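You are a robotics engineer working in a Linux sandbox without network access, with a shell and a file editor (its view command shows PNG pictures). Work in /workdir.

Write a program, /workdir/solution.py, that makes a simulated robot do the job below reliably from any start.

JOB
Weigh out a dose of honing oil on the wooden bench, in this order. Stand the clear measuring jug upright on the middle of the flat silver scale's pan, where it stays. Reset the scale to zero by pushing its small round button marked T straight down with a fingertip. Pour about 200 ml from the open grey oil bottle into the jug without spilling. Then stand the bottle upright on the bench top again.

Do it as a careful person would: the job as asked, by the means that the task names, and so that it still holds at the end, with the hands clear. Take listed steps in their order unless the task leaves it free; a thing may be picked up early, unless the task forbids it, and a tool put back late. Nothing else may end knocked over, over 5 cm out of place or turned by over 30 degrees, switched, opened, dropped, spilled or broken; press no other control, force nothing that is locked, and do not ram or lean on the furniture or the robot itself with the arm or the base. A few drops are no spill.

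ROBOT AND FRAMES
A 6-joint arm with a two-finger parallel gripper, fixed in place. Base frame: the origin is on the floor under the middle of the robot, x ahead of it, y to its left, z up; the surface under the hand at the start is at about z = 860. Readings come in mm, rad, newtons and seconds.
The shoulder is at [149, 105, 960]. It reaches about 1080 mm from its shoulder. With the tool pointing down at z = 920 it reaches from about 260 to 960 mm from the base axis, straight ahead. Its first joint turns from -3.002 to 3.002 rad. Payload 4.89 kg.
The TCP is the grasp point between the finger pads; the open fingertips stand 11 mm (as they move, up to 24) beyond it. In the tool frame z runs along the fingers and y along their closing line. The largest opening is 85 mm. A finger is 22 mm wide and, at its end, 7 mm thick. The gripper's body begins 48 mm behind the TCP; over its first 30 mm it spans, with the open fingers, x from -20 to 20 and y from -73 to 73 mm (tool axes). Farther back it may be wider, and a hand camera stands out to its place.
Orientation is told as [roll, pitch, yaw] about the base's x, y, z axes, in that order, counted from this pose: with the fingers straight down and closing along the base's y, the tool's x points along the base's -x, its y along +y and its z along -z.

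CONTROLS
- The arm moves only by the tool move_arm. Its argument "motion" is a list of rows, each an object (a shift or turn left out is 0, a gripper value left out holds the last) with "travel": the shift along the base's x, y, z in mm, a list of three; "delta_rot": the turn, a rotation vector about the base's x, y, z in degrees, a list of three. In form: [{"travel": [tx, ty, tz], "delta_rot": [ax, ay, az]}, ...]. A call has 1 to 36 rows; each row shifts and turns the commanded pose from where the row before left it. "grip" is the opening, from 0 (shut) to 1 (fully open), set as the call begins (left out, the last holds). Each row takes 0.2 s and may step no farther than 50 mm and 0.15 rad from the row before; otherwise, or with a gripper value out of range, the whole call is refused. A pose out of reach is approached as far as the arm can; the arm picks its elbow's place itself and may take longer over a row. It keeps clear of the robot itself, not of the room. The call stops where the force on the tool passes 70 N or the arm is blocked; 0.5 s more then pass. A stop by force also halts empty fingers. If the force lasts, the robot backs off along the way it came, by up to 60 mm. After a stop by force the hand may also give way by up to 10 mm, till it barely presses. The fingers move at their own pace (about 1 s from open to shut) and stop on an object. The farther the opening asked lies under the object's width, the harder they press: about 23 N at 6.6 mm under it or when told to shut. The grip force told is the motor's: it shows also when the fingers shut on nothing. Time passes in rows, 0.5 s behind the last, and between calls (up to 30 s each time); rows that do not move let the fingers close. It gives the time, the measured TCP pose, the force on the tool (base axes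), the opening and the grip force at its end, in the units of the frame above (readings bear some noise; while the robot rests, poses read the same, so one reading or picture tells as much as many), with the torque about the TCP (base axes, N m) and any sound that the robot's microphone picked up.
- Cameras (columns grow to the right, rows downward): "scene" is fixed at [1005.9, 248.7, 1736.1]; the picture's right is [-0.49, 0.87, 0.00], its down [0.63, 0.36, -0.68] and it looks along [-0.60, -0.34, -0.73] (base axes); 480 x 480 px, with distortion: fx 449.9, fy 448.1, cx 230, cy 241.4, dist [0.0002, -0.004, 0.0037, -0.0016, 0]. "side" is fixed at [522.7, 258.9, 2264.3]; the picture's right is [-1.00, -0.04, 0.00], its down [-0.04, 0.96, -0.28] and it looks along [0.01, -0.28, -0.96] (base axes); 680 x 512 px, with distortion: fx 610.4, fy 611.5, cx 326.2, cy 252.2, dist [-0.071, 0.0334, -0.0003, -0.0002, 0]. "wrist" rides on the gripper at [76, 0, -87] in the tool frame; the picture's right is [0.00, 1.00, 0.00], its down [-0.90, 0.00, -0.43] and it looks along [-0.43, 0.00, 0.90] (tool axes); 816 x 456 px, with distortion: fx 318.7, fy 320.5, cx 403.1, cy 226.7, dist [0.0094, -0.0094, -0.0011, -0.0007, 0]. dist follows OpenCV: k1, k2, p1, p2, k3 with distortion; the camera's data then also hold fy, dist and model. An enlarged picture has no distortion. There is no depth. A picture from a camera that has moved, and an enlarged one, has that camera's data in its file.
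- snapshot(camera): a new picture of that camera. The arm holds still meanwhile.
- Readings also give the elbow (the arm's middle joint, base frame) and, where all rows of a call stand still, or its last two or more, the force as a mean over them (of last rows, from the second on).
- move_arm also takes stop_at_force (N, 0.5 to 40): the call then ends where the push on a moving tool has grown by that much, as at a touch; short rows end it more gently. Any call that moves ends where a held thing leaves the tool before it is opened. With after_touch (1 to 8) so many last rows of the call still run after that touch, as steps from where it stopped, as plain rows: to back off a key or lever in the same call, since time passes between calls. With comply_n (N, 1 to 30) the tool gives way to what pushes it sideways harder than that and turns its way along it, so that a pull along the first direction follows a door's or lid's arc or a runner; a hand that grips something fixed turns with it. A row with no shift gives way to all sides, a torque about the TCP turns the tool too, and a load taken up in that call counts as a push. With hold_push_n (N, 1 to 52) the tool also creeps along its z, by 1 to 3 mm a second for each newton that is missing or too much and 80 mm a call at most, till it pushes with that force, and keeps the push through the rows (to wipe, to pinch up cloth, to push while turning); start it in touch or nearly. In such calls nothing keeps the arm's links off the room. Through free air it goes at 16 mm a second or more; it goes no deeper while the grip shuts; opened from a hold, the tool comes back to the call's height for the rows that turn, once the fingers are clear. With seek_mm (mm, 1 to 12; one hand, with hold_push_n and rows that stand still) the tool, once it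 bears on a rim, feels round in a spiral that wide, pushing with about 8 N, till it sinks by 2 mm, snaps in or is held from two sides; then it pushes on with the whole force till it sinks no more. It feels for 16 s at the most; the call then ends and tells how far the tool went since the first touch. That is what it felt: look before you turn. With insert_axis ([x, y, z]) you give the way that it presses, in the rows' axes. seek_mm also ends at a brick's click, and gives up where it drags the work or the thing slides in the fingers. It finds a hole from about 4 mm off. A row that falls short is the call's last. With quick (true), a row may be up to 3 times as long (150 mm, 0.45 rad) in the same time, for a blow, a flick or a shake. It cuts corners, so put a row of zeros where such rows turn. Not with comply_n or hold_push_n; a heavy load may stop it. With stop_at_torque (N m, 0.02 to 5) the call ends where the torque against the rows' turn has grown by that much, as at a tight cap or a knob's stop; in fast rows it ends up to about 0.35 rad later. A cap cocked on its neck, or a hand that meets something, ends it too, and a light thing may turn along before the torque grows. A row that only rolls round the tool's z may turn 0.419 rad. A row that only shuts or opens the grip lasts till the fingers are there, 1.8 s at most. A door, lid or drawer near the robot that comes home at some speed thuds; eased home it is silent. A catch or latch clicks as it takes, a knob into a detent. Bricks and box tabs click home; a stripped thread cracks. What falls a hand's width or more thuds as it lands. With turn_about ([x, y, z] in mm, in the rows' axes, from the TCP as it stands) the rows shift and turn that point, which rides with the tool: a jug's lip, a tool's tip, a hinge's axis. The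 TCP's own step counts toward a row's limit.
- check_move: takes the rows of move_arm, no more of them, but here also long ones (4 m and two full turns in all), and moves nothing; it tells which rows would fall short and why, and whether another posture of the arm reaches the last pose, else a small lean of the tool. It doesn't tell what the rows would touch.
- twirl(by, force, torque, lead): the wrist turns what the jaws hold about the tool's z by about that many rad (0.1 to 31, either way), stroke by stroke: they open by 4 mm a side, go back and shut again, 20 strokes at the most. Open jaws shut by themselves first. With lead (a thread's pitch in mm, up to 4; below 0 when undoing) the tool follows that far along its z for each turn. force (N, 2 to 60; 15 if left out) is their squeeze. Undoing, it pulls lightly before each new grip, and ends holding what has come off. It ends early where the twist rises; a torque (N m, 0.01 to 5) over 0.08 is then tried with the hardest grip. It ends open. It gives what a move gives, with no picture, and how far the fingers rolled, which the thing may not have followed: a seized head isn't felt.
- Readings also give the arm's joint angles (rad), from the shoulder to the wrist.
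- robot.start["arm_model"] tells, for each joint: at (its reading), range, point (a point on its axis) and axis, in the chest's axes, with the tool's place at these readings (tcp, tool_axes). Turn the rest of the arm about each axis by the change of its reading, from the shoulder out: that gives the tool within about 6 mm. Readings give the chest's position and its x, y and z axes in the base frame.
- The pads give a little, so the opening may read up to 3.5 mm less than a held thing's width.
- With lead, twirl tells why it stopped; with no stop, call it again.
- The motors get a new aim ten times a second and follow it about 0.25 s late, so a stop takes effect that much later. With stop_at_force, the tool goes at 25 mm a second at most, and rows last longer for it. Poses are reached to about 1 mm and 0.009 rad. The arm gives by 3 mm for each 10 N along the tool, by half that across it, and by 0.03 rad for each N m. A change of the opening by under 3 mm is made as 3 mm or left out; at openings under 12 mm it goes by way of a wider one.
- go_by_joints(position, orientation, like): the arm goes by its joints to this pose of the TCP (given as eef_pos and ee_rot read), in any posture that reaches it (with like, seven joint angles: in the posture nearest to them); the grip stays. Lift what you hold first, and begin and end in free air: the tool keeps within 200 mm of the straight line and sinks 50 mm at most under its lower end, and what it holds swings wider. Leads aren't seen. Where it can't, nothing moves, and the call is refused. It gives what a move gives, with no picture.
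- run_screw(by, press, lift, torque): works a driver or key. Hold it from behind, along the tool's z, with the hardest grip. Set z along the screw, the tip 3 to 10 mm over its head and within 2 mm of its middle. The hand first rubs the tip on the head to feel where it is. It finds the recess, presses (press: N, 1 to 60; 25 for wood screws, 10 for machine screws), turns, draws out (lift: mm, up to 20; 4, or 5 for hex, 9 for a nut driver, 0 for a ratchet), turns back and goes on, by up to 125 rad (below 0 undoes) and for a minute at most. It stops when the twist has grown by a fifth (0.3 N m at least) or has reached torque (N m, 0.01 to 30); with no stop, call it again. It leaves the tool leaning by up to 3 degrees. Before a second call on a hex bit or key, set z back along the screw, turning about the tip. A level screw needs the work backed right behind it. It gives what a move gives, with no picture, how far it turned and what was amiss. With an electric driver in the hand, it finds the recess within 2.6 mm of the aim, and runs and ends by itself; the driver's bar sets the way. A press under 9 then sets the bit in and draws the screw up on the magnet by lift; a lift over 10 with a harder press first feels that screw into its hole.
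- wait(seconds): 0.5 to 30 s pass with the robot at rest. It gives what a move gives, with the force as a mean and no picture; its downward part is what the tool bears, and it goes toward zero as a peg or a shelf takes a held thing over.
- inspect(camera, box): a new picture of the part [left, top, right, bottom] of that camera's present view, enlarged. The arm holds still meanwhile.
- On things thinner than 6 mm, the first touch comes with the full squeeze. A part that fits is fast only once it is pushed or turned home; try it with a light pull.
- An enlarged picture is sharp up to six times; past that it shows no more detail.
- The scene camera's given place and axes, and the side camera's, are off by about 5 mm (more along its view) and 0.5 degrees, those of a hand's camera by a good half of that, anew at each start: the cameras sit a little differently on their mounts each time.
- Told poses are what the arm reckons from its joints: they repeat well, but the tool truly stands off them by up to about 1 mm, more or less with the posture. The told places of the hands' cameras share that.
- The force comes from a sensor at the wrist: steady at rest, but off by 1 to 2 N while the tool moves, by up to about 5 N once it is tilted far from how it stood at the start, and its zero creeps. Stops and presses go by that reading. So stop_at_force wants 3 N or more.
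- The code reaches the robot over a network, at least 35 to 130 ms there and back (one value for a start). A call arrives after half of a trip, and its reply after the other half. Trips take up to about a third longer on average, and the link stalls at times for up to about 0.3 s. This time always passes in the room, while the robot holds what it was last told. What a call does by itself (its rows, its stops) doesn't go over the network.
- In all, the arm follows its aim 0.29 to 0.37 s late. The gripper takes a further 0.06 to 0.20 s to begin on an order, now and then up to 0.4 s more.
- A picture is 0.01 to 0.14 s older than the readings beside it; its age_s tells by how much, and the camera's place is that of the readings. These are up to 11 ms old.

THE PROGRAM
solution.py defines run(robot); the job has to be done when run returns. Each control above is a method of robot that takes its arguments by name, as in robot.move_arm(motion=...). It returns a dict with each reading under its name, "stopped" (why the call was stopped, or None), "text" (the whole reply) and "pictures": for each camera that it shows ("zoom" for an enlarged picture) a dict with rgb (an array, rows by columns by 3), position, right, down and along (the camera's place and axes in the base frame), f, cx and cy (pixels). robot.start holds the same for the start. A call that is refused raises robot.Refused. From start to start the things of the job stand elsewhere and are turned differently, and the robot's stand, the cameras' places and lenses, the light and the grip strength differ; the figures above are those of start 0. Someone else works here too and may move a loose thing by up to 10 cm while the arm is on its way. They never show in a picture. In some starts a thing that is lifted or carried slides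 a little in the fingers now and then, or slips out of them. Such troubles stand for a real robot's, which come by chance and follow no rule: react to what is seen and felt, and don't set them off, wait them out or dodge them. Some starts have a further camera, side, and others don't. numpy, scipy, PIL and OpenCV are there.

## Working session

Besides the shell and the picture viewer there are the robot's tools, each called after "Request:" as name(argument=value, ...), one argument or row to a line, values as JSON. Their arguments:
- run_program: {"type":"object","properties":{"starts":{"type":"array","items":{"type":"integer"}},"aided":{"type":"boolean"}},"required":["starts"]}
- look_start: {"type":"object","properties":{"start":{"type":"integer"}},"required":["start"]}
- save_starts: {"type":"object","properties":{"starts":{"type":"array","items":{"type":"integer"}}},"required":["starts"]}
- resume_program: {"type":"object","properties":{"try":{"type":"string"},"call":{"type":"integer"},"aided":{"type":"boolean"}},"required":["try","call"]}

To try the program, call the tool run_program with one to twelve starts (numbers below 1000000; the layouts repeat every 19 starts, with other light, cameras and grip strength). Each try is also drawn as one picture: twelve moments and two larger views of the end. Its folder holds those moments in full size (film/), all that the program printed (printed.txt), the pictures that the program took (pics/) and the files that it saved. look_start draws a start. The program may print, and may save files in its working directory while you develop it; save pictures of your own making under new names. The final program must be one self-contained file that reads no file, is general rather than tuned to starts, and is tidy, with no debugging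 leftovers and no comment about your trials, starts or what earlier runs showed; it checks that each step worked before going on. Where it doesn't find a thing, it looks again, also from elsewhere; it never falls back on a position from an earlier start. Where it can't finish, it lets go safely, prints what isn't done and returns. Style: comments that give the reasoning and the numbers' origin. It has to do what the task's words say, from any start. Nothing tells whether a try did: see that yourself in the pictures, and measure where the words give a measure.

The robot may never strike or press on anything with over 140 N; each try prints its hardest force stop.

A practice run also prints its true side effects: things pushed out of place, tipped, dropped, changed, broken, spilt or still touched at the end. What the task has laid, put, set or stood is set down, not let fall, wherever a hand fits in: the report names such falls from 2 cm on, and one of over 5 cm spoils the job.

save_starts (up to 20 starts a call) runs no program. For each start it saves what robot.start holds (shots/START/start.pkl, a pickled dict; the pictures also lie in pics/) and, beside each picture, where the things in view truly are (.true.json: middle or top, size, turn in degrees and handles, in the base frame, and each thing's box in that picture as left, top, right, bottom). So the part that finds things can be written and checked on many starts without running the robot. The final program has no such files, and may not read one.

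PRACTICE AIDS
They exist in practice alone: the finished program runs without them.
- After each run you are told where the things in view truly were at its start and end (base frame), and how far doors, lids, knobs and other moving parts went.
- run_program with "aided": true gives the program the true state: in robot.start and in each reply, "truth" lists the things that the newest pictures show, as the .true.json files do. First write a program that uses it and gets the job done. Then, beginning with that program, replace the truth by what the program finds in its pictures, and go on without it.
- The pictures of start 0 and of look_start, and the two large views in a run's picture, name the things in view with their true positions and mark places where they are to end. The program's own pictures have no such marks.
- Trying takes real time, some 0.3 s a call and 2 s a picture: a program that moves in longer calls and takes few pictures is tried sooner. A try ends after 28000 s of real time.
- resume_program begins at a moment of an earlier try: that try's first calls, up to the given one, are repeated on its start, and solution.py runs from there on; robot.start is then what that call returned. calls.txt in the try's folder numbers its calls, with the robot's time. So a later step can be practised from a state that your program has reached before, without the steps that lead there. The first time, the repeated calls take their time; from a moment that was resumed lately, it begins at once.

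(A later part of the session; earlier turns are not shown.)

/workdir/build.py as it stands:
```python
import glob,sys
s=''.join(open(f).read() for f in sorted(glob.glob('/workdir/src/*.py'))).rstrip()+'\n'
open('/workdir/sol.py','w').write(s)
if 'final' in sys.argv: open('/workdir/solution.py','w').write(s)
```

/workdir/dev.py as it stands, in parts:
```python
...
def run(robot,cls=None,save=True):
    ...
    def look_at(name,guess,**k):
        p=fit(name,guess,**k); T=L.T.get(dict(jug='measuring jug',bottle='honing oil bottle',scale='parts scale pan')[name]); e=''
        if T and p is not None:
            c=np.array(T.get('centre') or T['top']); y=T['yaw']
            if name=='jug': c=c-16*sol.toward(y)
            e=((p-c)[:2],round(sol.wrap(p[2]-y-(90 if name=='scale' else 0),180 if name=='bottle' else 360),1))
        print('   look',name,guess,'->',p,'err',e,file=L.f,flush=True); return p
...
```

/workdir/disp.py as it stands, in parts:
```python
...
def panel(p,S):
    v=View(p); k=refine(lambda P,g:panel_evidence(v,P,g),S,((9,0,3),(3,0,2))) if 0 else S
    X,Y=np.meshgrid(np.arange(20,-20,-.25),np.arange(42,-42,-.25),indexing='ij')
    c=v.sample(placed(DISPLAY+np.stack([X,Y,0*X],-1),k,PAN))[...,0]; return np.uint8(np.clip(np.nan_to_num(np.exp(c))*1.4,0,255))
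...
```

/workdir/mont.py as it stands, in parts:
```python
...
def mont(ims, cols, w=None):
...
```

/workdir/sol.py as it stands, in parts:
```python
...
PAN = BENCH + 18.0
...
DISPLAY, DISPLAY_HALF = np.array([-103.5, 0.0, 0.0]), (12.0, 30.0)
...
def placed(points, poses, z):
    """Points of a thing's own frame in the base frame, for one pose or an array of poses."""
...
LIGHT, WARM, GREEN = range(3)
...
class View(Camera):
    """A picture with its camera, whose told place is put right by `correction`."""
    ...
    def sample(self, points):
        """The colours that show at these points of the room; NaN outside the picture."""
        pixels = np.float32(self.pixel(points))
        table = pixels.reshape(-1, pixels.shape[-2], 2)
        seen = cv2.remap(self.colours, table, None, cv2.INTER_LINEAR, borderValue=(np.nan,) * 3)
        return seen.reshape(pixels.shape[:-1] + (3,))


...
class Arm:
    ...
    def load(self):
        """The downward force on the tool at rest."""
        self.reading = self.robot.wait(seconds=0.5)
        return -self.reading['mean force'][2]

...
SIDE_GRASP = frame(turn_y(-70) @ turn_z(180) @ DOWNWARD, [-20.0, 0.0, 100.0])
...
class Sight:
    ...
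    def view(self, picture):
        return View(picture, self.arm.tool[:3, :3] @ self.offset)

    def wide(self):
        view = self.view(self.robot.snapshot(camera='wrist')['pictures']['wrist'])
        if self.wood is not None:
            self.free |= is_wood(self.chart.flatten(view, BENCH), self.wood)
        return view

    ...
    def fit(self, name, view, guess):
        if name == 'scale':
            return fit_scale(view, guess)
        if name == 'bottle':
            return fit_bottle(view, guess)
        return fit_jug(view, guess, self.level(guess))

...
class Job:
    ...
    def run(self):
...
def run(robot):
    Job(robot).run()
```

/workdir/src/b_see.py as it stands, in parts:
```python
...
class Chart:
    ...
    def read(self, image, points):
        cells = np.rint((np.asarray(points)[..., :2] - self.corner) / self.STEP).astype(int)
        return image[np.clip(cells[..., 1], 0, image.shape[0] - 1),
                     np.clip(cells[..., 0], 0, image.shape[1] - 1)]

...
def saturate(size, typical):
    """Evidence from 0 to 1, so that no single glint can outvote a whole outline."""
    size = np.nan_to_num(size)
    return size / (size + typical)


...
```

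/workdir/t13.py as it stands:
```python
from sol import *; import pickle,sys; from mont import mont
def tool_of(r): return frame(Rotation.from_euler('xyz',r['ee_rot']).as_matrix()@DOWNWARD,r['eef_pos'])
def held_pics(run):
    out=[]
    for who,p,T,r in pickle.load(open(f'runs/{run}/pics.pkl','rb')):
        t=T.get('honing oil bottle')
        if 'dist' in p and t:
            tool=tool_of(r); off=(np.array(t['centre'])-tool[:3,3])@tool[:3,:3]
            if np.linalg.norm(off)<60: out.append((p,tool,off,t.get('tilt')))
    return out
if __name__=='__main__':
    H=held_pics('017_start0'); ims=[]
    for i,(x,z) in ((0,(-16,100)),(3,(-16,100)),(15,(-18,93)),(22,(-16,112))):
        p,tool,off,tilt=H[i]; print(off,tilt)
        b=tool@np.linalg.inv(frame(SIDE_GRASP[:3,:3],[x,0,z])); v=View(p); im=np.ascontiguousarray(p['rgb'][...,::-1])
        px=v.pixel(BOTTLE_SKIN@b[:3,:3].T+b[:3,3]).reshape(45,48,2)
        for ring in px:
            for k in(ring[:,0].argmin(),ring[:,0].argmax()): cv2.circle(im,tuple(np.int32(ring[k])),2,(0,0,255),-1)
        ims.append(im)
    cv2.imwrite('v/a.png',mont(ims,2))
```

View /workdir/v/a.png

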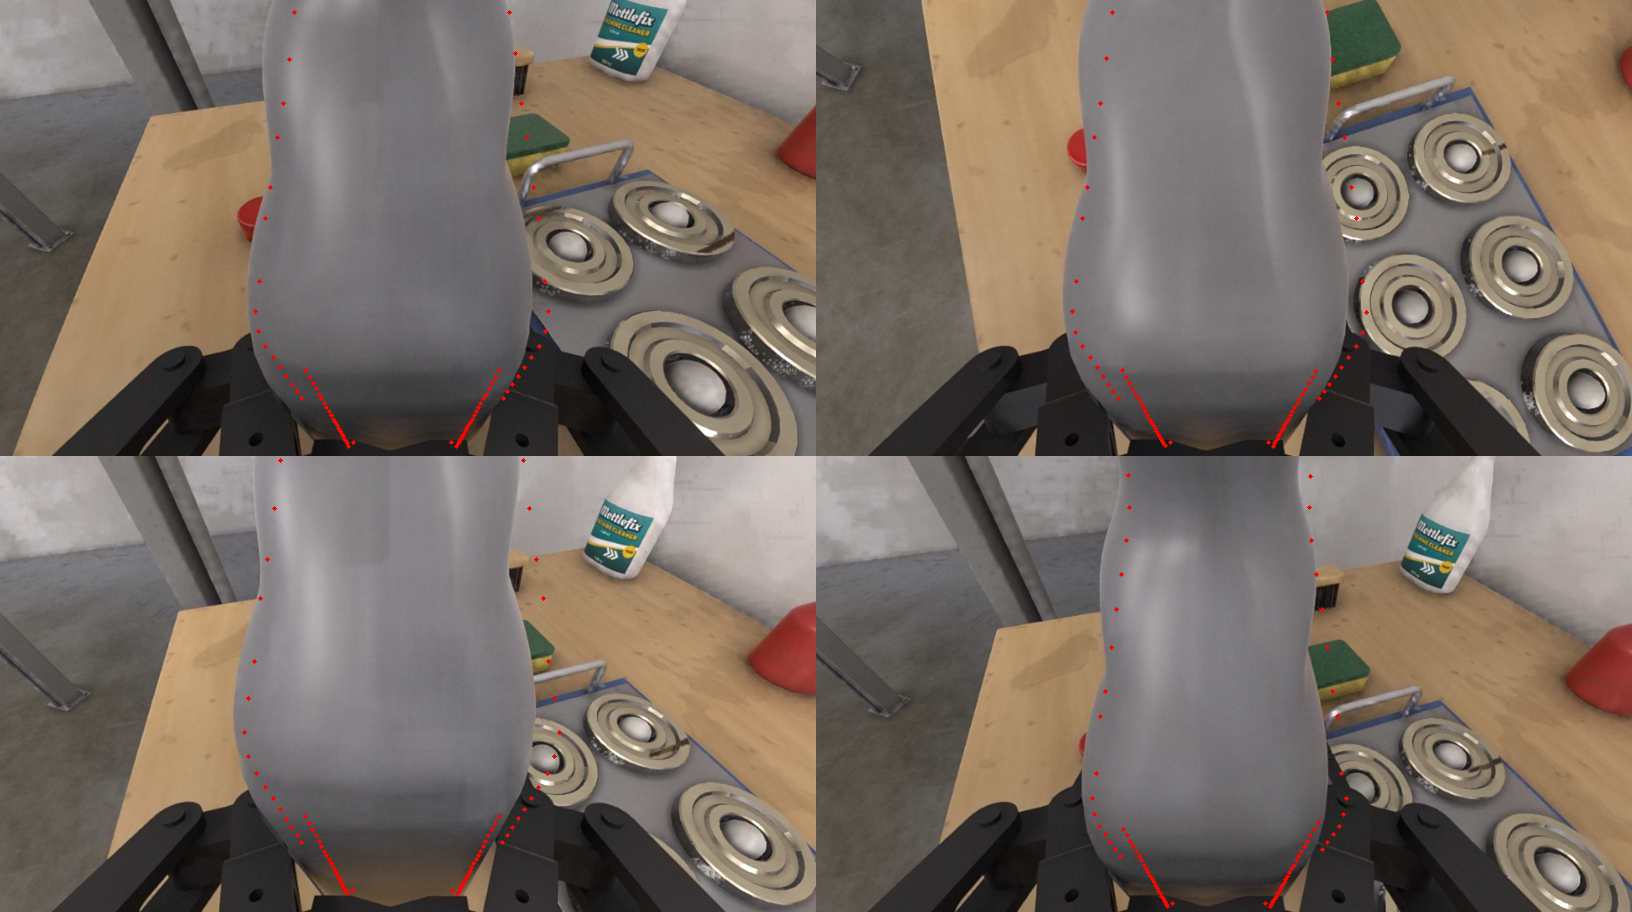

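```bash
cd /workdir && cat > digits.py <<'E'
from sol import *; import pickle
VAL=[0]*10+[2,3,4,5,12,26,39,48,54,58,62,73,88,106,119,126,132,138,148,163,181,194,203,210,216,228,243,253]
def samples():
    d=[x for x in pickle.load(open('/workdir/runs/014_start0/pics.pkl','rb')) if x[0]=='enlarged']
    assert len(d)==len(VAL)
    return [(x[1],v) for x,v in zip(d,VAL)]
E
cat > t14.py <<'E'
from digits import *
S=np.array([718.,-206,0]); st=.2
X,Y=np.meshgrid(np.arange(20,-20,-st),np.arange(42,-42,-st),indexing='ij')
acc={}
for p,val in samples():
    v=View(p); c=v.sample(placed(DISPLAY+np.stack([X,Y,0*X],-1),S,PAN))
    g=np.nan_to_num(c[...,GREEN]); gm=cv2.morphologyEx(np.uint8(cv2.GaussianBlur(g,(0,0),2)>0.06),cv2.MORPH_CLOSE,np.ones((25,25),np.uint8))
    ys=np.where(gm.mean(1)>.5)[0]; xs=np.where(gm.mean(0)>.4)[0]
    L=np.exp(np.nan_to_num(c[...,0])); ink=1-L/cv2.morphologyEx(L,cv2.MORPH_CLOSE,np.ones((31,31),np.uint8)); ink/=np.percentile(ink,98)
    m=np.uint8(ink>.5); n,lab,stt,_=cv2.connectedComponentsWithStats(m); B=sorted([s for s in stt[1:] if s[4]>300],key=lambda s:s[0])
    cx,cy=(xs[0]+xs[-1])/2,(ys[0]+ys[-1])/2
    print(val,'panel',round((xs[-1]-xs[0])*st,1),round((ys[-1]-ys[0])*st,1),'c',round((cx-210)*st,1),round((cy-100)*st,1),[(round((b[0]-cx)*st,1),round((b[0]+b[2]-cx)*st,1),round((b[1]-cy)*st,1),round((b[1]+b[3]-cy)*st,1)) for b in B].__str__().replace('np.float64',''))
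E
python t14.py
```

```text
0 panel 58.8 23.0 c -3.0 1.3 [((-14.8), (-4.4), (-9.7), (5.5)), ((3.4), (14.2), (-6.3), (9.7))]
0 panel 59.0 23.0 c -2.9 1.5 [((-14.7), (-4.5), (-9.7), (5.5)), ((3.3), (14.3), (-6.3), (9.9))]
0 panel 59.0 23.0 c -3.3 1.9 [((-14.7), (-4.5), (-9.7), (5.5)), ((3.3), (14.1), (-6.3), (9.7))]
0 panel 59.0 23.0 c -3.3 1.3 [((-14.7), (-4.5), (-9.7), (5.5)), ((3.3), (14.3), (-6.3), (9.9))]
0 panel 59.0 23.0 c -3.1 1.3 [((-14.7), (-4.5), (-9.7), (5.5)), ((3.3), (14.1), (-6.3), (9.9))]
0 panel 59.0 22.8 c -3.9 1.4 [((-14.7), (-4.5), (-9.8), (5.6)), ((3.3), (14.1), (-6.4), (9.8))]
0 panel 59.0 23.0 c -3.1 1.3 [((-14.7), (-4.5), (-9.7), (5.5)), ((3.5), (14.3), (-6.3), (9.9))]
0 panel 59.0 22.8 c -3.1 1.0 [((-14.9), (-4.5), (-9.8), (5.6)), ((3.3), (14.1), (-6.4), (9.8))]
0 panel 58.8 23.0 c -3.4 1.7 [((-14.8), (-4.4), (-9.7), (5.5)), ((3.4), (14.2), (-6.3), (9.9))]
0 panel 58.8 23.0 c -3.4 1.3 [((-14.8), (-4.6), (-9.9), (5.5)), ((3.4), (14.2), (-6.3), (9.7))]
2 panel 59.0 23.0 c -3.3 1.3 [((-14.9), (-4.5), (-9.9), (5.3)), ((3.3), (14.1), (-6.3), (9.7))]
3 panel 59.0 23.0 c -3.3 1.3 [((-15.1), (-4.5), (-9.7), (5.5)), ((3.3), (14.1), (-6.3), (9.7))]
4 panel 59.0 22.8 c -3.3 1.2 [((-15.7), (-3.9), (-9.8), (5.2)), ((3.1), (14.1), (-6.6), (9.8))]
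5 panel 58.8 23.0 c -3.0 1.3 [((-15.0), (-4.4), (-9.9), (5.5)), ((3.2), (14.2), (-6.5), (9.9))]
12 panel 59.0 23.0 c -2.9 0.9 [((-20.3), (-10.3), (-9.3), (5.5)), ((-8.9), (1.5), (-9.7), (5.5)), ((9.3), (20.1), (-6.3), (9.9))]
26 panel 58.8 23.0 c -3.0 1.3 [((-21.0), (-10.4), (-9.7), (5.3)), ((-8.8), (1.6), (-9.7), (5.5)), ((9.4), (20.2), (-6.3), (9.9))]
39 panel 59.0 23.0 c -3.1 1.3 [((-21.1), (-10.5), (-9.7), (5.5)), ((-8.9), (1.5), (-9.7), (5.5)), ((9.3), (20.1), (-6.3), (9.9))]
48 panel 59.0 23.0 c -3.1 1.3 [((-21.3), (-9.7), (-9.5), (5.3)), ((-8.9), (1.7), (-9.7), (5.5)), ((9.3), (20.1), (-6.3), (9.9))]
54 panel 59.0 23.0 c -3.1 1.3 [((-21.1), (-10.3), (-9.9), (5.5)), ((-9.3), (2.3), (-9.9), (5.3)), ((9.5), (20.3), (-6.5), (9.9))]
58 panel 59.0 23.0 c -3.1 1.3 [((-20.9), (-10.3), (-9.5), (5.5)), ((-8.9), (1.7), (-9.7), (5.5)), ((9.3), (20.1), (-6.3), (9.9))]
62 panel 58.8 23.0 c -3.2 0.9 [((-20.8), (-10.4), (-9.5), (5.7)), ((-9.0), (1.4), (-9.7), (5.5)), ((9.2), (20.2), (-6.3), (9.9))]
73 panel 59.0 23.0 c -3.1 1.1 [((-20.7), (-10.7), (-9.5), (5.3)), ((-9.1), (1.5), (-9.7), (5.5)), ((9.3), (20.1), (-6.3), (9.7))]
88 panel 59.0 23.0 c -3.5 1.1 [((-20.9), (-10.3), (-9.7), (5.7)), ((-8.9), (1.7), (-9.7), (5.5)), ((9.3), (20.1), (-6.3), (9.9))]
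106 panel 58.8 22.8 c -3.0 1.2 [((-24.6), (-15.2), (-9.0), (5.0)), ((-13.8), (-4.2), (-9.0), (5.0)), ((-2.8), (7.0), (-9.0), (5.0)), ((14.2), (24.2), (-5.8), (9.0))]
119 panel 59.0 22.8 c -3.1 1.2 [((-24.5), (-15.1), (-8.8), (5.0)), ((-13.3), (-3.9), (-9.0), (5.0)), ((-2.7), (7.1), (-9.0), (5.0)), ((14.1), (24.3), (-5.8), (9.0))]
126 panel 59.0 23.0 c -3.1 1.3 [((-24.5), (-15.1), (-8.9), (4.9)), ((-13.7), (-4.1), (-9.1), (4.9)), ((-2.7), (7.1), (-9.1), (4.9)), ((14.1), (24.3), (-5.9), (8.9))]
132 panel 59.0 22.8 c -3.1 1.2 [((-24.5), (-15.1), (-8.8), (5.0)), ((-13.9), (-4.1), (-9.0), (5.2)), ((-2.7), (6.9), (-9.0), (5.0)), ((14.1), (24.3), (-5.8), (9.0))]
138 panel 59.0 23.0 c -3.1 1.3 [((-24.5), (-15.1), (-8.9), (4.9)), ((-13.9), (-4.1), (-9.1), (5.1)), ((-2.7), (7.1), (-9.1), (5.1)), ((14.1), (24.3), (-5.9), (9.1))]
148 panel 59.0 23.0 c -3.5 1.7 [((-24.5), (-15.1), (-8.9), (4.9)), ((-14.3), (-3.5), (-9.1), (4.9)), ((-2.7), (7.1), (-9.1), (5.1)), ((14.1), (24.3), (-5.9), (8.9))]
163 panel 59.0 23.0 c -3.1 1.1 [((-24.5), (-15.1), (-8.9), (4.9)), ((-13.7), (-4.1), (-9.1), (5.1)), ((-2.9), (7.1), (-9.1), (5.1)), ((14.1), (24.3), (-5.9), (9.1))]
181 panel 59.0 23.0 c -3.1 1.1 [((-24.5), (-15.1), (-8.9), (4.9)), ((-13.9), (-3.9), (-9.1), (5.1)), ((-2.1), (7.3), (-8.9), (4.9)), ((14.1), (24.3), (-5.9), (9.1))]
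194 panel 59.0 23.0 c -3.1 1.1 [((-24.5), (-15.1), (-8.9), (4.9)), ((-13.9), (-4.1), (-9.1), (5.1)), ((-3.1), (7.7), (-8.9), (4.9)), ((14.1), (24.3), (-5.9), (9.1))]
203 panel 59.0 23.0 c -3.1 1.1 [((-25.1), (-15.5), (-9.1), (4.9)), ((-13.7), (-4.3), (-9.1), (5.1)), ((-2.9), (6.9), (-9.1), (5.1)), ((14.1), (24.3), (-5.9), (9.1))]
210 panel 59.0 23.0 c -3.1 1.1 [((-25.1), (-15.5), (-9.1), (4.9)), ((-13.3), (-3.9), (-8.9), (4.9)), ((-2.7), (6.9), (-9.1), (5.1)), ((14.1), (24.3), (-5.9), (9.1))]
216 panel 59.0 22.8 c -3.1 1.6 [((-25.1), (-15.5), (-9.0), (5.0)), ((-13.3), (-3.9), (-9.0), (5.0)), ((-2.7), (6.9), (-9.0), (5.2)), ((14.1), (24.1), (-5.8), (9.0))]
228 panel 59.0 23.0 c -3.3 1.3 [((-25.1), (-15.3), (-9.1), (4.9)), ((-13.7), (-4.1), (-9.1), (4.9)), ((-2.7), (7.1), (-9.1), (5.1)), ((14.1), (24.3), (-5.9), (9.1))]
243 panel 59.0 23.0 c -3.5 0.9 [((-25.1), (-15.3), (-9.1), (4.9)), ((-14.1), (-3.5), (-8.9), (4.9)), ((-2.9), (7.1), (-9.1), (5.1)), ((14.1), (24.3), (-5.9), (9.1))]
253 panel 58.8 23.0 c -2.8 1.5 [((-25.0), (-15.4), (-9.1), (4.7)), ((-13.8), (-4.0), (-9.1), (4.9)), ((-3.0), (7.0), (-9.1), (4.9)), ((14.0), (24.2), (-5.9), (8.9))]
```

```bash
cd /workdir && cat > t14.py <<'E'
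from digits import *
S=np.array([718.,-206,0]); acc={}
for p,val in samples():
    v=View(p); st=.2
    X,Y=np.meshgrid(np.arange(20,-20,-st),np.arange(42,-42,-st),indexing='ij')
    c=v.sample(placed(DISPLAY+np.stack([X,Y,0*X],-1),S,PAN))
    g=np.nan_to_num(c[...,GREEN]); gm=cv2.morphologyEx(np.uint8(cv2.GaussianBlur(g,(0,0),2)>0.06),cv2.MORPH_CLOSE,np.ones((25,25),np.uint8))
    ys=np.where(gm.mean(1)>.5)[0]; xs=np.where(gm.mean(0)>.4)[0]
    L=np.exp(np.nan_to_num(c[...,0])); ink=1-L/cv2.morphologyEx(L,cv2.MORPH_CLOSE,np.ones((31,31),np.uint8)); ink/=np.percentile(ink,98)
    cx,cy=(xs[0]+xs[-1])/2+.5,(ys[0]+ys[-1])/2+.5
    t=str(val); n=len(t); W=.556*n+.889; em=min(21.6,50.9/W)
    for k,ch in enumerate(t+'g'):
        mid=(-W/2+.556*(k+.5) if ch!='g' else W/2-.3055)*em
        u=cx+(mid+(np.arange(80)+.5-40)/80*.556*em)/st; w=cy+((np.arange(130)+.5-65)/130*.92*em)/st
        acc.setdefault(ch,[]).append(cv2.remap(np.float32(ink),*np.float32(np.meshgrid(u-.5,w-.5)),cv2.INTER_LINEAR))
G=np.hstack([cv2.resize(np.mean(acc[c],0),(8,13),interpolation=cv2.INTER_AREA) for c in '0123456789g'])
for r in G: print(''.join('.+#'[int(np.clip(round(x*2),0,2))] for x in r))
E
python t14.py
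```

```text
..+##+....+##....+###+...+###+......##+..#####+...+##+..+######..++##+...++##+..........
.##++#+..+###....##++##.+##++##....+##+..##++++..+#++#+.+######..##++##..##++#+.........
+#+..##.++.##...+#+..##.+++..##...+#+#+.+#+......#+..++......#+.+#+..##.+#+..##..++++++.
+#+..+#....##........##......##...#++#+.+#++++..+#+.+.......+#...##..##.+#+..+#++##++##+
+#+..+#+...##.......##+....##+...+#.+#+.+#####+.+#####+....+#+...+####+.+#+..##++#+..##+
+#+..+#+...##......##+.....+##+.+#+.+#+..++..##++##..##....##....##++#+..######+##...+#+
+#+..+#....##.....##+........##+##+++##+.....+#++#+..+#+..+#+...+#+..+#+..++.+#+##...+#+
.#+..##....##....##+....+#+..+#++######++++..+#++#+..+#+..+#+...+#+..+#+.+...##.+#+..##+
.##++#+..++##++.+##++++.+##++##.....+#+.+##++##..##++##...##....+##++##..##++#+.+##++##+
..+##+..+######++######..+####+.....+#+..+###+....+##+....##.....+####+..+###+...+##++#+
.................................................................................+...+#+
................................................................................+##++##.
.................................................................................++##+..
```

```bash
cd /workdir && cat > src/c_read.py <<'E'
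# ------------------------------------------------------------------------------------------------
# Reading the scale
# ------------------------------------------------------------------------------------------------
# The display's type, traced from an enlarged picture: 0 to 9 and g, each 8 cells wide.
TYPE = """
..+##+....+##....+###+...+###+......##+..#####+...+##+..+######..++##+...++##+..........
.##++#+..+###....##++##.+##++##....+##+..##++++..+#++#+.+######..##++##..##++#+.........
+#+..##.++.##...+#+..##.+++..##...+#+#+.+#+......#+..++......#+.+#+..##.+#+..##..++++++.
+#+..+#....##........##......##...#++#+.+#++++..+#+.+.......+#...##..##.+#+..+#++##++##+
+#+..+#+...##.......##+....##+...+#.+#+.+#####+.+#####+....+#+...+####+.+#+..##++#+..##+
+#+..+#+...##......##+.....+##+.+#+.+#+..++..##++##..##....##....##++#+..######+##...+#+
+#+..+#....##.....##+........##+##+++##+.....+#++#+..+#+..+#+...+#+..+#+..++.+#+##...+#+
.#+..##....##....##+....+#+..+#++######++++..+#++#+..+#+..+#+...+#+..+#+.+...##.+#+..##+
.##++#+..++##++.+##++++.+##++##.....+#+.+##++##..##++##...##....+##++##..##++#+.+##++##+
..+##+..+######++######..+####+.....+#+..+###+....+##+....##.....+####+..+###+...+##++#+
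.................................................................................+...+#+
................................................................................+##++##.
.................................................................................++##+..
"""
GLYPHS = np.hsplit(np.float32([['.+#'.index(cell) for cell in row] for row in TYPE.split()]), 11)
# The text is centred. By its number of digits: a digit's width. Three are set narrower, to fit.
DIGIT_WIDTHS = {1: 12.0, 2: 12.0, 3: 11.1}
UNIT_WIDTH = 1.6               # of the space and the g together, in digits
PIXEL = 0.4                    # mm, in the flattened picture of the display
PLAY = 6.0                     # the text is sought this far round its expected place


def read_display(view, scale):
    """The grams that the display shows, or None if they can't be made out."""
    down, right = np.mgrid[-12 - PLAY:12 + PLAY:PIXEL, -30 - PLAY:30 + PLAY:PIXEL]
    points = placed(DISPLAY - np.stack([down, right, 0 * down], -1), scale, PAN)
    light = np.exp(view.sample(points)[..., LIGHT])
    # Ink is what is darker than its surroundings; this undoes shade and sheen.
    paper = cv2.morphologyEx(np.nan_to_num(light), cv2.MORPH_CLOSE, np.ones((15, 15), np.uint8))
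    ink = cv2.GaussianBlur(np.float32(np.nan_to_num(1 - light / (paper + 1e-3))), (0, 0), 1.0)
    span = int(2 * PLAY / PIXEL)
    readings = []
    for count, width in DIGIT_WIDTHS.items():
        size = round(width / PIXEL), round(width / PIXEL * 13 / 8)
        # How like each glyph each place is, from -1 to 1.
        likeness = np.array([cv2.matchTemplate(ink, cv2.resize(glyph, size), cv2.TM_CCOEFF_NORMED)
                             for glyph in GLYPHS])
        top = (likeness.shape[1] - span) // 2
        starts = np.r_[np.arange(count), count + 0.55] - (count + UNIT_WIDTH) / 2
        lefts = np.rint((30 + starts * width) / PIXEL).astype(int)
        *digits, unit = (likeness[:, top:top + span, left:left + span] for left in lefts)
        best = np.array([slot[:10].max(0) for slot in digits] + [unit[10]])
        # A glyph that is there scores about 0.9, a blank under 0.5: each true one adds to the sum.
        total = (best - 0.6).sum(0)
        row, column = np.unravel_index(total.argmax(), total.shape)
        grams = int(''.join(str(slot[:10, row, column].argmax()) for slot in digits))
        readings.append((total.max(), best[:, row, column].min(), grams))
    _, worst, grams = max(readings)
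    return grams if worst > 0.75 else None


E
python build.py; cat > t15.py <<'E'
from digits import *; import sol,glob,time,inspect
src=inspect.getsource(sol.read_display).replace("return grams if worst > 0.75 else None","return grams,round(float(worst),2),[round(float(r[0]),2) for r in readings]")
exec(src,sol.__dict__); rd=sol.read_display
if __name__=='__main__':
  S=np.array([718.,-204.5,0])
  t=time.time()
  for p,val in samples(): print(val,rd(View(p),S),rd(View(p),S+[2,2,1.5])[:2])
  print((time.time()-t)/76)
  for f in sorted(glob.glob('runs/008*/data.pkl')+glob.glob('runs/011*/data.pkl')):
    for tag,p,T in pickle.load(open(f,'rb')):
        if 'scale' in str(tag):
            if isinstance(T,list): T={x['name']:x for x in T}
            if 'parts scale pan' in T: print(f,tag,'dist' in p,rd(View(p),np.array([*T['parts scale pan']['top'][:2],0.])))
E
python t15.py
```

```text
0 (0, 0.91, [0.66, -0.52, -0.78]) (0, 0.9)
0 (0, 0.89, [0.64, -0.55, -0.95]) (0, 0.91)
0 (0, 0.89, [0.65, -0.51, -0.93]) (0, 0.9)
0 (0, 0.89, [0.64, -0.47, -0.86]) (0, 0.9)
0 (0, 0.91, [0.66, -0.47, -0.78]) (0, 0.9)
0 (0, 0.91, [0.65, -0.36, -0.84]) (0, 0.9)
0 (0, 0.91, [0.65, -0.33, -0.82]) (0, 0.89)
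0 (0, 0.9, [0.65, -0.35, -0.78]) (0, 0.91)
0 (0, 0.91, [0.65, -0.45, -0.87]) (0, 0.89)
0 (0, 0.91, [0.66, -0.33, -0.84]) (0, 0.9)
2 (2, 0.91, [0.67, -0.45, -0.97]) (2, 0.9)
3 (3, 0.91, [0.66, -0.44, -0.96]) (3, 0.9)
4 (4, 0.91, [0.66, -0.31, -0.88]) (4, 0.91)
5 (5, 0.92, [0.65, -0.53, -0.99]) (5, 0.91)
12 (12, 0.9, [0.65, 1.0, -0.42]) (12, 0.86)
26 (26, 0.9, [0.65, 1.0, -0.5]) (26, 0.86)
39 (39, 0.91, [0.65, 0.98, -0.45]) (39, 0.88)
48 (48, 0.92, [0.65, 0.99, -0.25]) (48, 0.88)
54 (54, 0.91, [0.66, 1.0, -0.52]) (54, 0.89)
58 (58, 0.91, [0.65, 0.96, -0.54]) (58, 0.85)
62 (62, 0.9, [0.66, 1.0, -0.42]) (62, 0.87)
73 (73, 0.91, [0.65, 1.0, -0.47]) (73, 0.9)
88 (88, 0.92, [0.66, 0.99, -0.57]) (88, 0.87)
106 (106, 0.92, [-0.16, 0.19, 1.35]) (106, 0.86)
119 (119, 0.89, [-0.07, 0.21, 1.36]) (119, 0.85)
126 (126, 0.92, [-0.15, 0.25, 1.36]) (126, 0.86)
132 (132, 0.92, [-0.26, 0.27, 1.37]) (132, 0.86)
138 (138, 0.92, [-0.17, 0.29, 1.35]) (138, 0.87)
148 (148, 0.92, [-0.13, 0.29, 1.37]) (148, 0.88)
163 (163, 0.91, [-0.15, 0.21, 1.35]) (163, 0.87)
181 (181, 0.89, [-0.21, 0.26, 1.36]) (181, 0.87)
194 (194, 0.91, [-0.19, 0.28, 1.37]) (194, 0.87)
203 (203, 0.91, [-0.15, 0.18, 1.38]) (203, 0.86)
210 (210, 0.91, [-0.08, 0.18, 1.37]) (210, 0.82)
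216 (216, 0.92, [-0.11, 0.18, 1.39]) (216, 0.88)
228 (228, 0.92, [-0.14, 0.26, 1.39]) (228, 0.87)
243 (243, 0.92, [-0.14, 0.24, 1.38]) (243, 0.87)
253 (253, 0.9, [-0.17, 0.21, 1.34]) (253, 0.84)
0.010974852662337454
runs/008_start0/data.pkl scale True (0, 0.91, [0.65, 0.07, -0.71])
runs/008_start0/data.pkl scalez False (0, 0.93, [0.69, 0.14, -1.04])
runs/008_start1/data.pkl scale True (0, 0.9, [0.64, -0.0, -1.13])
runs/008_start1/data.pkl scalez False (0, 0.92, [0.68, 0.33, -1.11])
runs/008_start2/data.pkl scale True (0, 0.89, [0.61, 0.15, -1.1])
runs/008_start2/data.pkl scalez False (0, 0.92, [0.69, 0.18, -1.06])
runs/008_start3/data.pkl scale True (0, 0.9, [0.63, -0.57, -0.7])
runs/008_start3/data.pkl scalez False (0, 0.92, [0.68, -0.68, -0.82])
runs/008_start4/data.pkl scale True (0, 0.77, [0.37, -0.68, -1.13])
runs/008_start4/data.pkl scalez False (0, 0.8, [0.45, -0.79, -1.11])
runs/008_start5/data.pkl scale True (0, 0.89, [0.64, 0.01, -0.87])
runs/008_start5/data.pkl scalez False (0, 0.93, [0.68, 0.2, -0.89])
runs/011_start10/data.pkl scale True (0, 0.92, [0.66, 0.19, -0.6])
runs/011_start10/data.pkl scalez False (0, 0.93, [0.69, 0.16, -0.49])
runs/011_start10/data.pkl onscale True (160, 0.85, [-0.12, 0.22, 1.2])
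runs/011_start10/data.pkl onscalez False (160, 0.93, [-0.09, 0.17, 1.39])
runs/011_start11/data.pkl scale True (0, 0.79, [0.49, 0.15, -0.23])
runs/011_start11/data.pkl scalez False (0, 0.92, [0.68, -0.05, -0.36])
runs/011_start11/data.pkl onscale True (0, 0.77, [0.47, -0.11, -0.21])
runs/011_start11/data.pkl onscalez False (0, 0.89, [0.64, 0.13, -0.26])
runs/011_start13/data.pkl scale True (0, 0.9, [0.65, -0.02, -0.69])
runs/011_start13/data.pkl scalez False (0, 0.92, [0.67, -0.12, -0.93])
runs/011_start13/data.pkl onscale True (160, 0.85, [-0.07, 0.2, 1.2])
runs/011_start13/data.pkl onscalez False (160, 0.88, [-0.09, 0.14, 1.33])
runs/011_start14/data.pkl scale True (0, 0.89, [0.64, 0.03, -1.15])
runs/011_start14/data.pkl scalez False (0, 0.92, [0.68, -0.11, -0.95])
runs/011_start14/data.pkl onscale True (160, 0.77, [-0.09, 0.2, 1.13])
runs/011_start14/data.pkl onscalez False (160, 0.93, [-0.09, 0.18, 1.37])
runs/011_start7/data.pkl scale True (0, 0.91, [0.65, 0.16, -1.17])
runs/011_start7/data.pkl scalez False (0, 0.92, [0.68, 0.14, -1.05])
runs/011_start7/data.pkl onscale True (160, 0.84, [-0.08, 0.21, 1.16])
runs/011_start7/data.pkl onscalez False (160, 0.89, [-0.09, 0.15, 1.34])
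runs/011_start8/data.pkl scale True (0, 0.84, [0.59, -0.24, -0.84])
runs/011_start8/data.pkl scalez False (0, 0.94, [0.68, -0.59, -0.85])
runs/011_start8/data.pkl onscale True (160, 0.78, [-0.14, 0.19, 1.04])
runs/011_start8/data.pkl onscalez False (160, 0.93, [-0.09, 0.38, 1.37])
runs/011_start9/data.pkl scale True (0, 0.92, [0.66, 0.08, -0.9])
runs/011_start9/data.pkl scalez False (0, 0.91, [0.67, 0.15, -0.95])
runs/011_start9/data.pkl onscale True (160, 0.88, [-0.07, 0.23, 1.27])
runs/011_start9/data.pkl onscalez False (160, 0.92, [-0.09, 0.17, 1.39])
```

```bash
cd /workdir && cat > t16.py <<'E'
from t15 import *; from disp import panel; from mont import mont
ims=[]; false=[]
for f in sorted(glob.glob('runs/008*/data.pkl')+glob.glob('runs/011*/data.pkl')):
    for tag,p,T in pickle.load(open(f,'rb')):
        if 'scalez' in str(tag):
            if isinstance(T,list): T={x['name']:x for x in T}
            S=np.array([*T['parts scale pan']['top'][:2],0.]); i=panel(p,S); cv2.putText(i,f[5:17]+str(rd(View(p),S)[:2]),(2,14),0,.5,0); ims.append(i)
            false+=[rd(View(p),S+d)[:2] for d in ([30,0,0],[-25,0,0],[0,-55,0],[0,25,0],[0,-20,0],[80,0,0],[0,0,180],[10,0,0],[0,12,0])]
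print(sorted(false,key=lambda x:-x[1])[:12]); cv2.imwrite('v/a.png',mont(ims,5,330))
E
python t16.py
```

```text
[(0, 0.75), (0, 0.7), (0, 0.56), (0, 0.54), (0, 0.5), (4, 0.42), (7, 0.39), (5, 0.39), (3, 0.38), (70, 0.38), (5, 0.37), (3, 0.37)]
```

View /workdir/v/a.png

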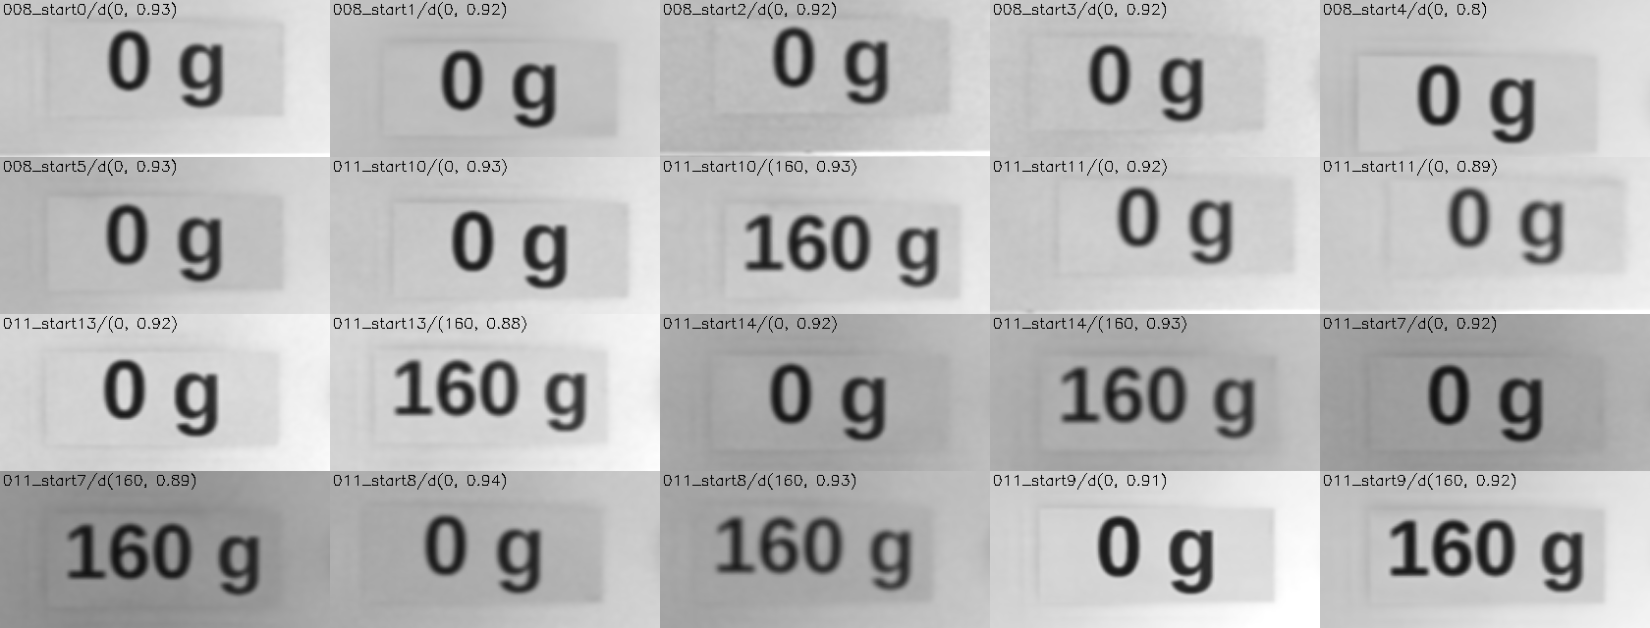

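```bash
cd /workdir && sed -i 's/^PLAY = 6.0 /PLAY = 9.0 /; s/worst > 0.75/worst > 0.7/' src/c_read.py && sed -i 's/worst > 0.75/worst > 0.7/' t15.py && python - <<'E'
s=open('src/b_see.py').read()
s=s.rstrip()+'''


# The shoulder of the bottle held for pouring, as the hand camera sees it from some 63 mm: pairs of
# a place down the picture and the half width there.
HELD_SHOULDER = np.array([[-32, 23.6], [-27, 23.4], [-18, 22.7], [-10, 22.0], [-7, 22.3],
                          [-1, 23.9], [8, 25.8], [13, 26.5], [18, 26.6], [23, 25.9]])


def fit_held(view, usual=None):
    """Where the held bottle's shoulder is, along the camera's axes. It is taken to be in its
    usual place unless another fits clearly better: against grey, its edges can be faint."""
    down = np.linspace(*HELD_SHOULDER[[0, -1], 0], 24)
    half = np.interp(down, *HELD_SHOULDER.T)
    line = np.vstack([np.stack([side * half, down, np.full(24, 63.0)], -1) for side in (-1, 1)])

    def evidence(shifts, gap):
        left, right = (view.sample(view.eye + (line + shifts[:, None] + [d, 0, 0]) @ view.axes)
                       for d in (-gap, gap))
        return saturate(np.linalg.norm((left - right) * [1, 2, 4], axis=-1), 0.1).mean(-1)

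    # The fingers keep it from moving sideways.
    sideways = np.arange(-6.0, 6.1, 0.5) if usual is None else usual[0] + np.array([-0.5, 0, 0.5])
    reach = 8 if usual is None else 24
    shifts = np.array(list(itertools.product(sideways, range(-reach, reach + 1, 2),
                                             range(-reach, reach + 1))), float)
    scores = evidence(shifts, 0.6)
    if usual is not None:
        scores += 0.08 * (np.linalg.norm(shifts - usual, axis=1) < 4)
    return shifts[scores.argmax()]


'''
open('src/b_see.py','w').write(s)
E
python build.py; cat > t17.py <<'E'
from t13 import *; import time,sol,inspect
src=inspect.getsource(sol.fit_held).replace("return shifts[scores.argmax()]","raw=evidence(shifts,.6); return shifts[scores.argmax()],shifts[raw.argmax()],round(float(raw.max()),2),None if usual is None else round(float(raw[np.linalg.norm(shifts - usual, axis=1) < 4].max()),2)")
exec(src,sol.__dict__); fh=sol.fit_held
np.set_printoptions(precision=1,suppress=True)
H=held_pics('017_start0'); u=fh(View(H[0][0])); print(u); u=u[0]
for run in('017_start0','016_start0','014_start0','013_start0'):
    for p,tool,off,tilt in held_pics(run):
        cmd=np.degrees(np.arccos((tool[:3,:3]@SIDE_GRASP[:3,:3].T)[2,2]))
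        t=time.time(); r=fh(View(p),u); print(run[:3],off,'tilt',tilt,round(cmd),'|',r[0]-u,r[1]-u,r[2:],round(time.time()-t,2))
E
python t17.py
```

```text
(array([-2.5, -2. , -4. ]), array([-2.5, -2. , -4. ]), 0.83, None)
017 [17.5  0.6 12.1] tilt 0 0 | [0. 0. 0.] [0. 0. 0.] (0.83, 0.83) 0.07
017 [16.8  0.1 11.3] tilt 0 1 | [0. 0. 0.] [0. 0. 0.] (0.77, 0.77) 0.06
017 [16.6 -0.1 12.1] tilt 19 20 | [0. 0. 0.] [0. 0. 0.] (0.84, 0.84) 0.06
017 [16.6  0.5 12.2] tilt 32 32 | [ 0. -2.  0.] [ 0. -2.  0.] (0.83, 0.83) 0.06
017 [16.8  0.7 11.4] tilt 46 47 | [0. 0. 0.] [0. 0. 0.] (0.82, 0.82) 0.06
017 [16.3 -0.1 11.8] tilt 62 62 | [0. 0. 0.] [0. 0. 0.] (0.86, 0.86) 0.06
017 [17.4  0.3 12.1] tilt 1 0 | [0. 0. 0.] [0. 0. 0.] (0.78, 0.78) 0.06
017 [15.2  0.7 12.2] tilt 0 0 | [0.5 0.  1. ] [0.5 0.  1. ] (0.83, 0.83) 0.06
017 [15.7 -0.1 12.4] tilt 1 0 | [ 0. -2.  1.] [ 0. -2.  1.] (0.76, 0.76) 0.06
017 [15.7  0.8 12. ] tilt 20 20 | [0.5 0.  1. ] [0.5 0.  1. ] (0.85, 0.85) 0.06
017 [15.5  0.5 11.9] tilt 32 32 | [0.5 0.  1. ] [0.5 0.  1. ] (0.84, 0.84) 0.06
017 [16.1  0.8 12. ] tilt 46 47 | [0.5 0.  1. ] [0.5 0.  1. ] (0.83, 0.83) 0.06
017 [14.7  0.3 11.8] tilt 61 62 | [0.5 0.  1. ] [0.5 0.  1. ] (0.85, 0.85) 0.06
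017 [15.7  0.5 12.9] tilt 0 0 | [0.5 0.  1. ] [0.5 0.  1. ] (0.78, 0.78) 0.06
017 [23.6  0.2 12.2] tilt 0 0 | [-0.5 -8.  -2. ] [-0.5 -8.  -2. ] (0.74, 0.64) 0.06
017 [24.9  0.6 12.3] tilt 0 0 | [-0.5 -8.  -2. ] [-0.5 -8.  -2. ] (0.69, 0.54) 0.06
017 [23.7  0.2 12.2] tilt 19 20 | [ -0.5 -10.   -3. ] [ -0.5 -10.   -3. ] (0.78, 0.65) 0.06
017 [23.9  0.9 11.5] tilt 31 32 | [-0.5 -6.  -3. ] [-0.5 -6.  -3. ] (0.8, 0.68) 0.06
017 [23.1  0.6 10.3] tilt 40 47 | [ 0.5  8.  -9. ] [ 0.5  8.  -9. ] (0.72, 0.54) 0.06
017 [22.6  0.5 10.2] tilt 56 62 | [ 0.  6. -8.] [ 0.  6. -8.] (0.73, 0.56) 0.06
017 [23.7 -0.2 11.2] tilt 6 1 | [-0.5  2.  -6. ] [-0.5  2.  -6. ] (0.69, 0.55) 0.06
017 [ 5.8  0.9 16.4] tilt 0 0 | [ 0.  4. 10.] [ 0.  4. 10.] (0.84, 0.47) 0.06
017 [ 5.7 -0.1 16.8] tilt 1 0 | [ 0.  6. 10.] [ 0.  6. 10.] (0.81, 0.42) 0.06
017 [ 5.5  0.8 16. ] tilt 19 20 | [ 0.  6. 10.] [ 0.  6. 10.] (0.84, 0.51) 0.06
017 [ 5.7  0.1 16.6] tilt 31 32 | [ 0.  6. 10.] [ 0.  6. 10.] (0.82, 0.47) 0.06
017 [ 4.9  0.7 15.9] tilt 46 47 | [-0.5  6.  10. ] [-0.5  6.  10. ] (0.82, 0.51) 0.07
017 [ 4.7 -0.  16.1] tilt 61 62 | [ 0.  6. 10.] [ 0.  6. 10.] (0.83, 0.57) 0.06
017 [ 5.3  0.9 16.3] tilt 0 1 | [0. 6. 9.] [0. 6. 9.] (0.81, 0.46) 0.06
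016 [ 5.8  0.5 19.9] tilt 0 0 | [ 0.  2. 13.] [ 0.  2. 13.] (0.86, 0.52) 0.07
016 [ 6.   0.  20.4] tilt 1 0 | [ 0.  4. 13.] [ 0.  4. 13.] (0.84, 0.45) 0.07
016 [ 6.1 -0.2 20.6] tilt 14 20 | [ 0.  6. 11.] [ 0.  6. 11.] (0.82, 0.49) 0.06
016 [ 6.8  0.9 21.2] tilt 19 32 | [ 0.5 18.   7. ] [ 0.5 18.   7. ] (0.68, 0.55) 0.06
016 [ 6.   0.  20.9] tilt 9 0 | [ 0. 14.  8.] [ 0. 14.  8.] (0.74, 0.51) 0.06
016 [29.7  0.8 10.3] tilt 0 0 | [  0. -12.  -7.] [  0. -12.  -7.] (0.63, 0.41) 0.06
016 [30.3 -0.1 10.7] tilt 0 0 | [  0. -14.  -7.] [  0. -14.  -7.] (0.59, 0.4) 0.06
016 [29.8  0.2  9.7] tilt 20 20 | [  0. -12.  -7.] [  0. -12.  -7.] (0.68, 0.41) 0.06
016 [29.9  0.3 10.4] tilt 32 32 | [  0. -12.  -7.] [  0. -12.  -7.] (0.69, 0.45) 0.06
016 [30.4  0.4 10.1] tilt 42 42 | [  0. -12.  -7.] [  0. -12.  -7.] (0.69, 0.44) 0.06
016 [29.2  0.4  9.5] tilt 52 52 | [  0. -12.  -7.] [  0. -12.  -7.] (0.69, 0.45) 0.07
016 [29.6  0.8  9.4] tilt 62 62 | [  0. -12.  -7.] [  0. -12.  -7.] (0.67, 0.44) 0.06
016 [30.4  0.4 10.9] tilt 0 0 | [  0. -14.  -7.] [  0. -14.  -7.] (0.59, 0.4) 0.06
016 [17.8  0.3 14.2] tilt 0 0 | [-0.5 -2.   3. ] [-0.5 -4.   3. ] (0.81, 0.8) 0.06
016 [16.9  0.2 14.3] tilt 0 0 | [-0.5 -2.   3. ] [-0.5 -4.   3. ] (0.78, 0.76) 0.06
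016 [18.   0.6 14.2] tilt 19 20 | [ 0. -2.  2.] [ 0. -2.  2.] (0.86, 0.86) 0.06
016 [17.  -0.1 13.7] tilt 25 32 | [0. 2. 0.] [ 0.  6. -1.] (0.74, 0.67) 0.06
016 [16.8  0.8 13.9] tilt 35 42 | [0. 2. 0.] [ 0.  8. -1.] (0.74, 0.67) 0.06
016 [16.5  0.7 13.9] tilt 46 52 | [0. 2. 0.] [ 0.  8. -1.] (0.73, 0.67) 0.06
016 [16.   0.4 14. ] tilt 55 62 | [0. 2. 0.] [0. 4. 0.] (0.77, 0.72) 0.06
016 [17.  -0.4 14.3] tilt 6 1 | [0. 2. 1.] [0. 6. 0.] (0.74, 0.67) 0.06
014 [17.7  0.8 15.1] tilt 0 0 | [ 0. -2.  3.] [ 0. -2.  3.] (0.81, 0.81) 0.05
014 [17.4  0.6 15. ] tilt 0 0 | [ 0. -2.  3.] [ 0. -2.  3.] (0.79, 0.79) 0.05
014 [17.  -0.  14.8] tilt 55 55 | [ 0. -2.  3.] [ 0. -4.  3.] (0.76, 0.74) 0.05
014 [16.9  0.  14.9] tilt 86 86 | [ 0. -2.  3.] [ 0. -4.  3.] (0.83, 0.82) 0.05
014 [17.3 -0.  15.1] tilt 0 0 | [ 0. -2.  3.] [ 0. -2.  3.] (0.79, 0.79) 0.05
013 [-6.6  0.1 33.4] tilt 39 55 | [ 0. 26. 17.] [ 0. 26. 17.] (0.69, 0.45) 0.04
013 [ 3.9  0.7 39.8] tilt 50 84 | [ 0.5 14.  26. ] [ 0.5 14.  26. ] (0.67, 0.47) 0.04
```

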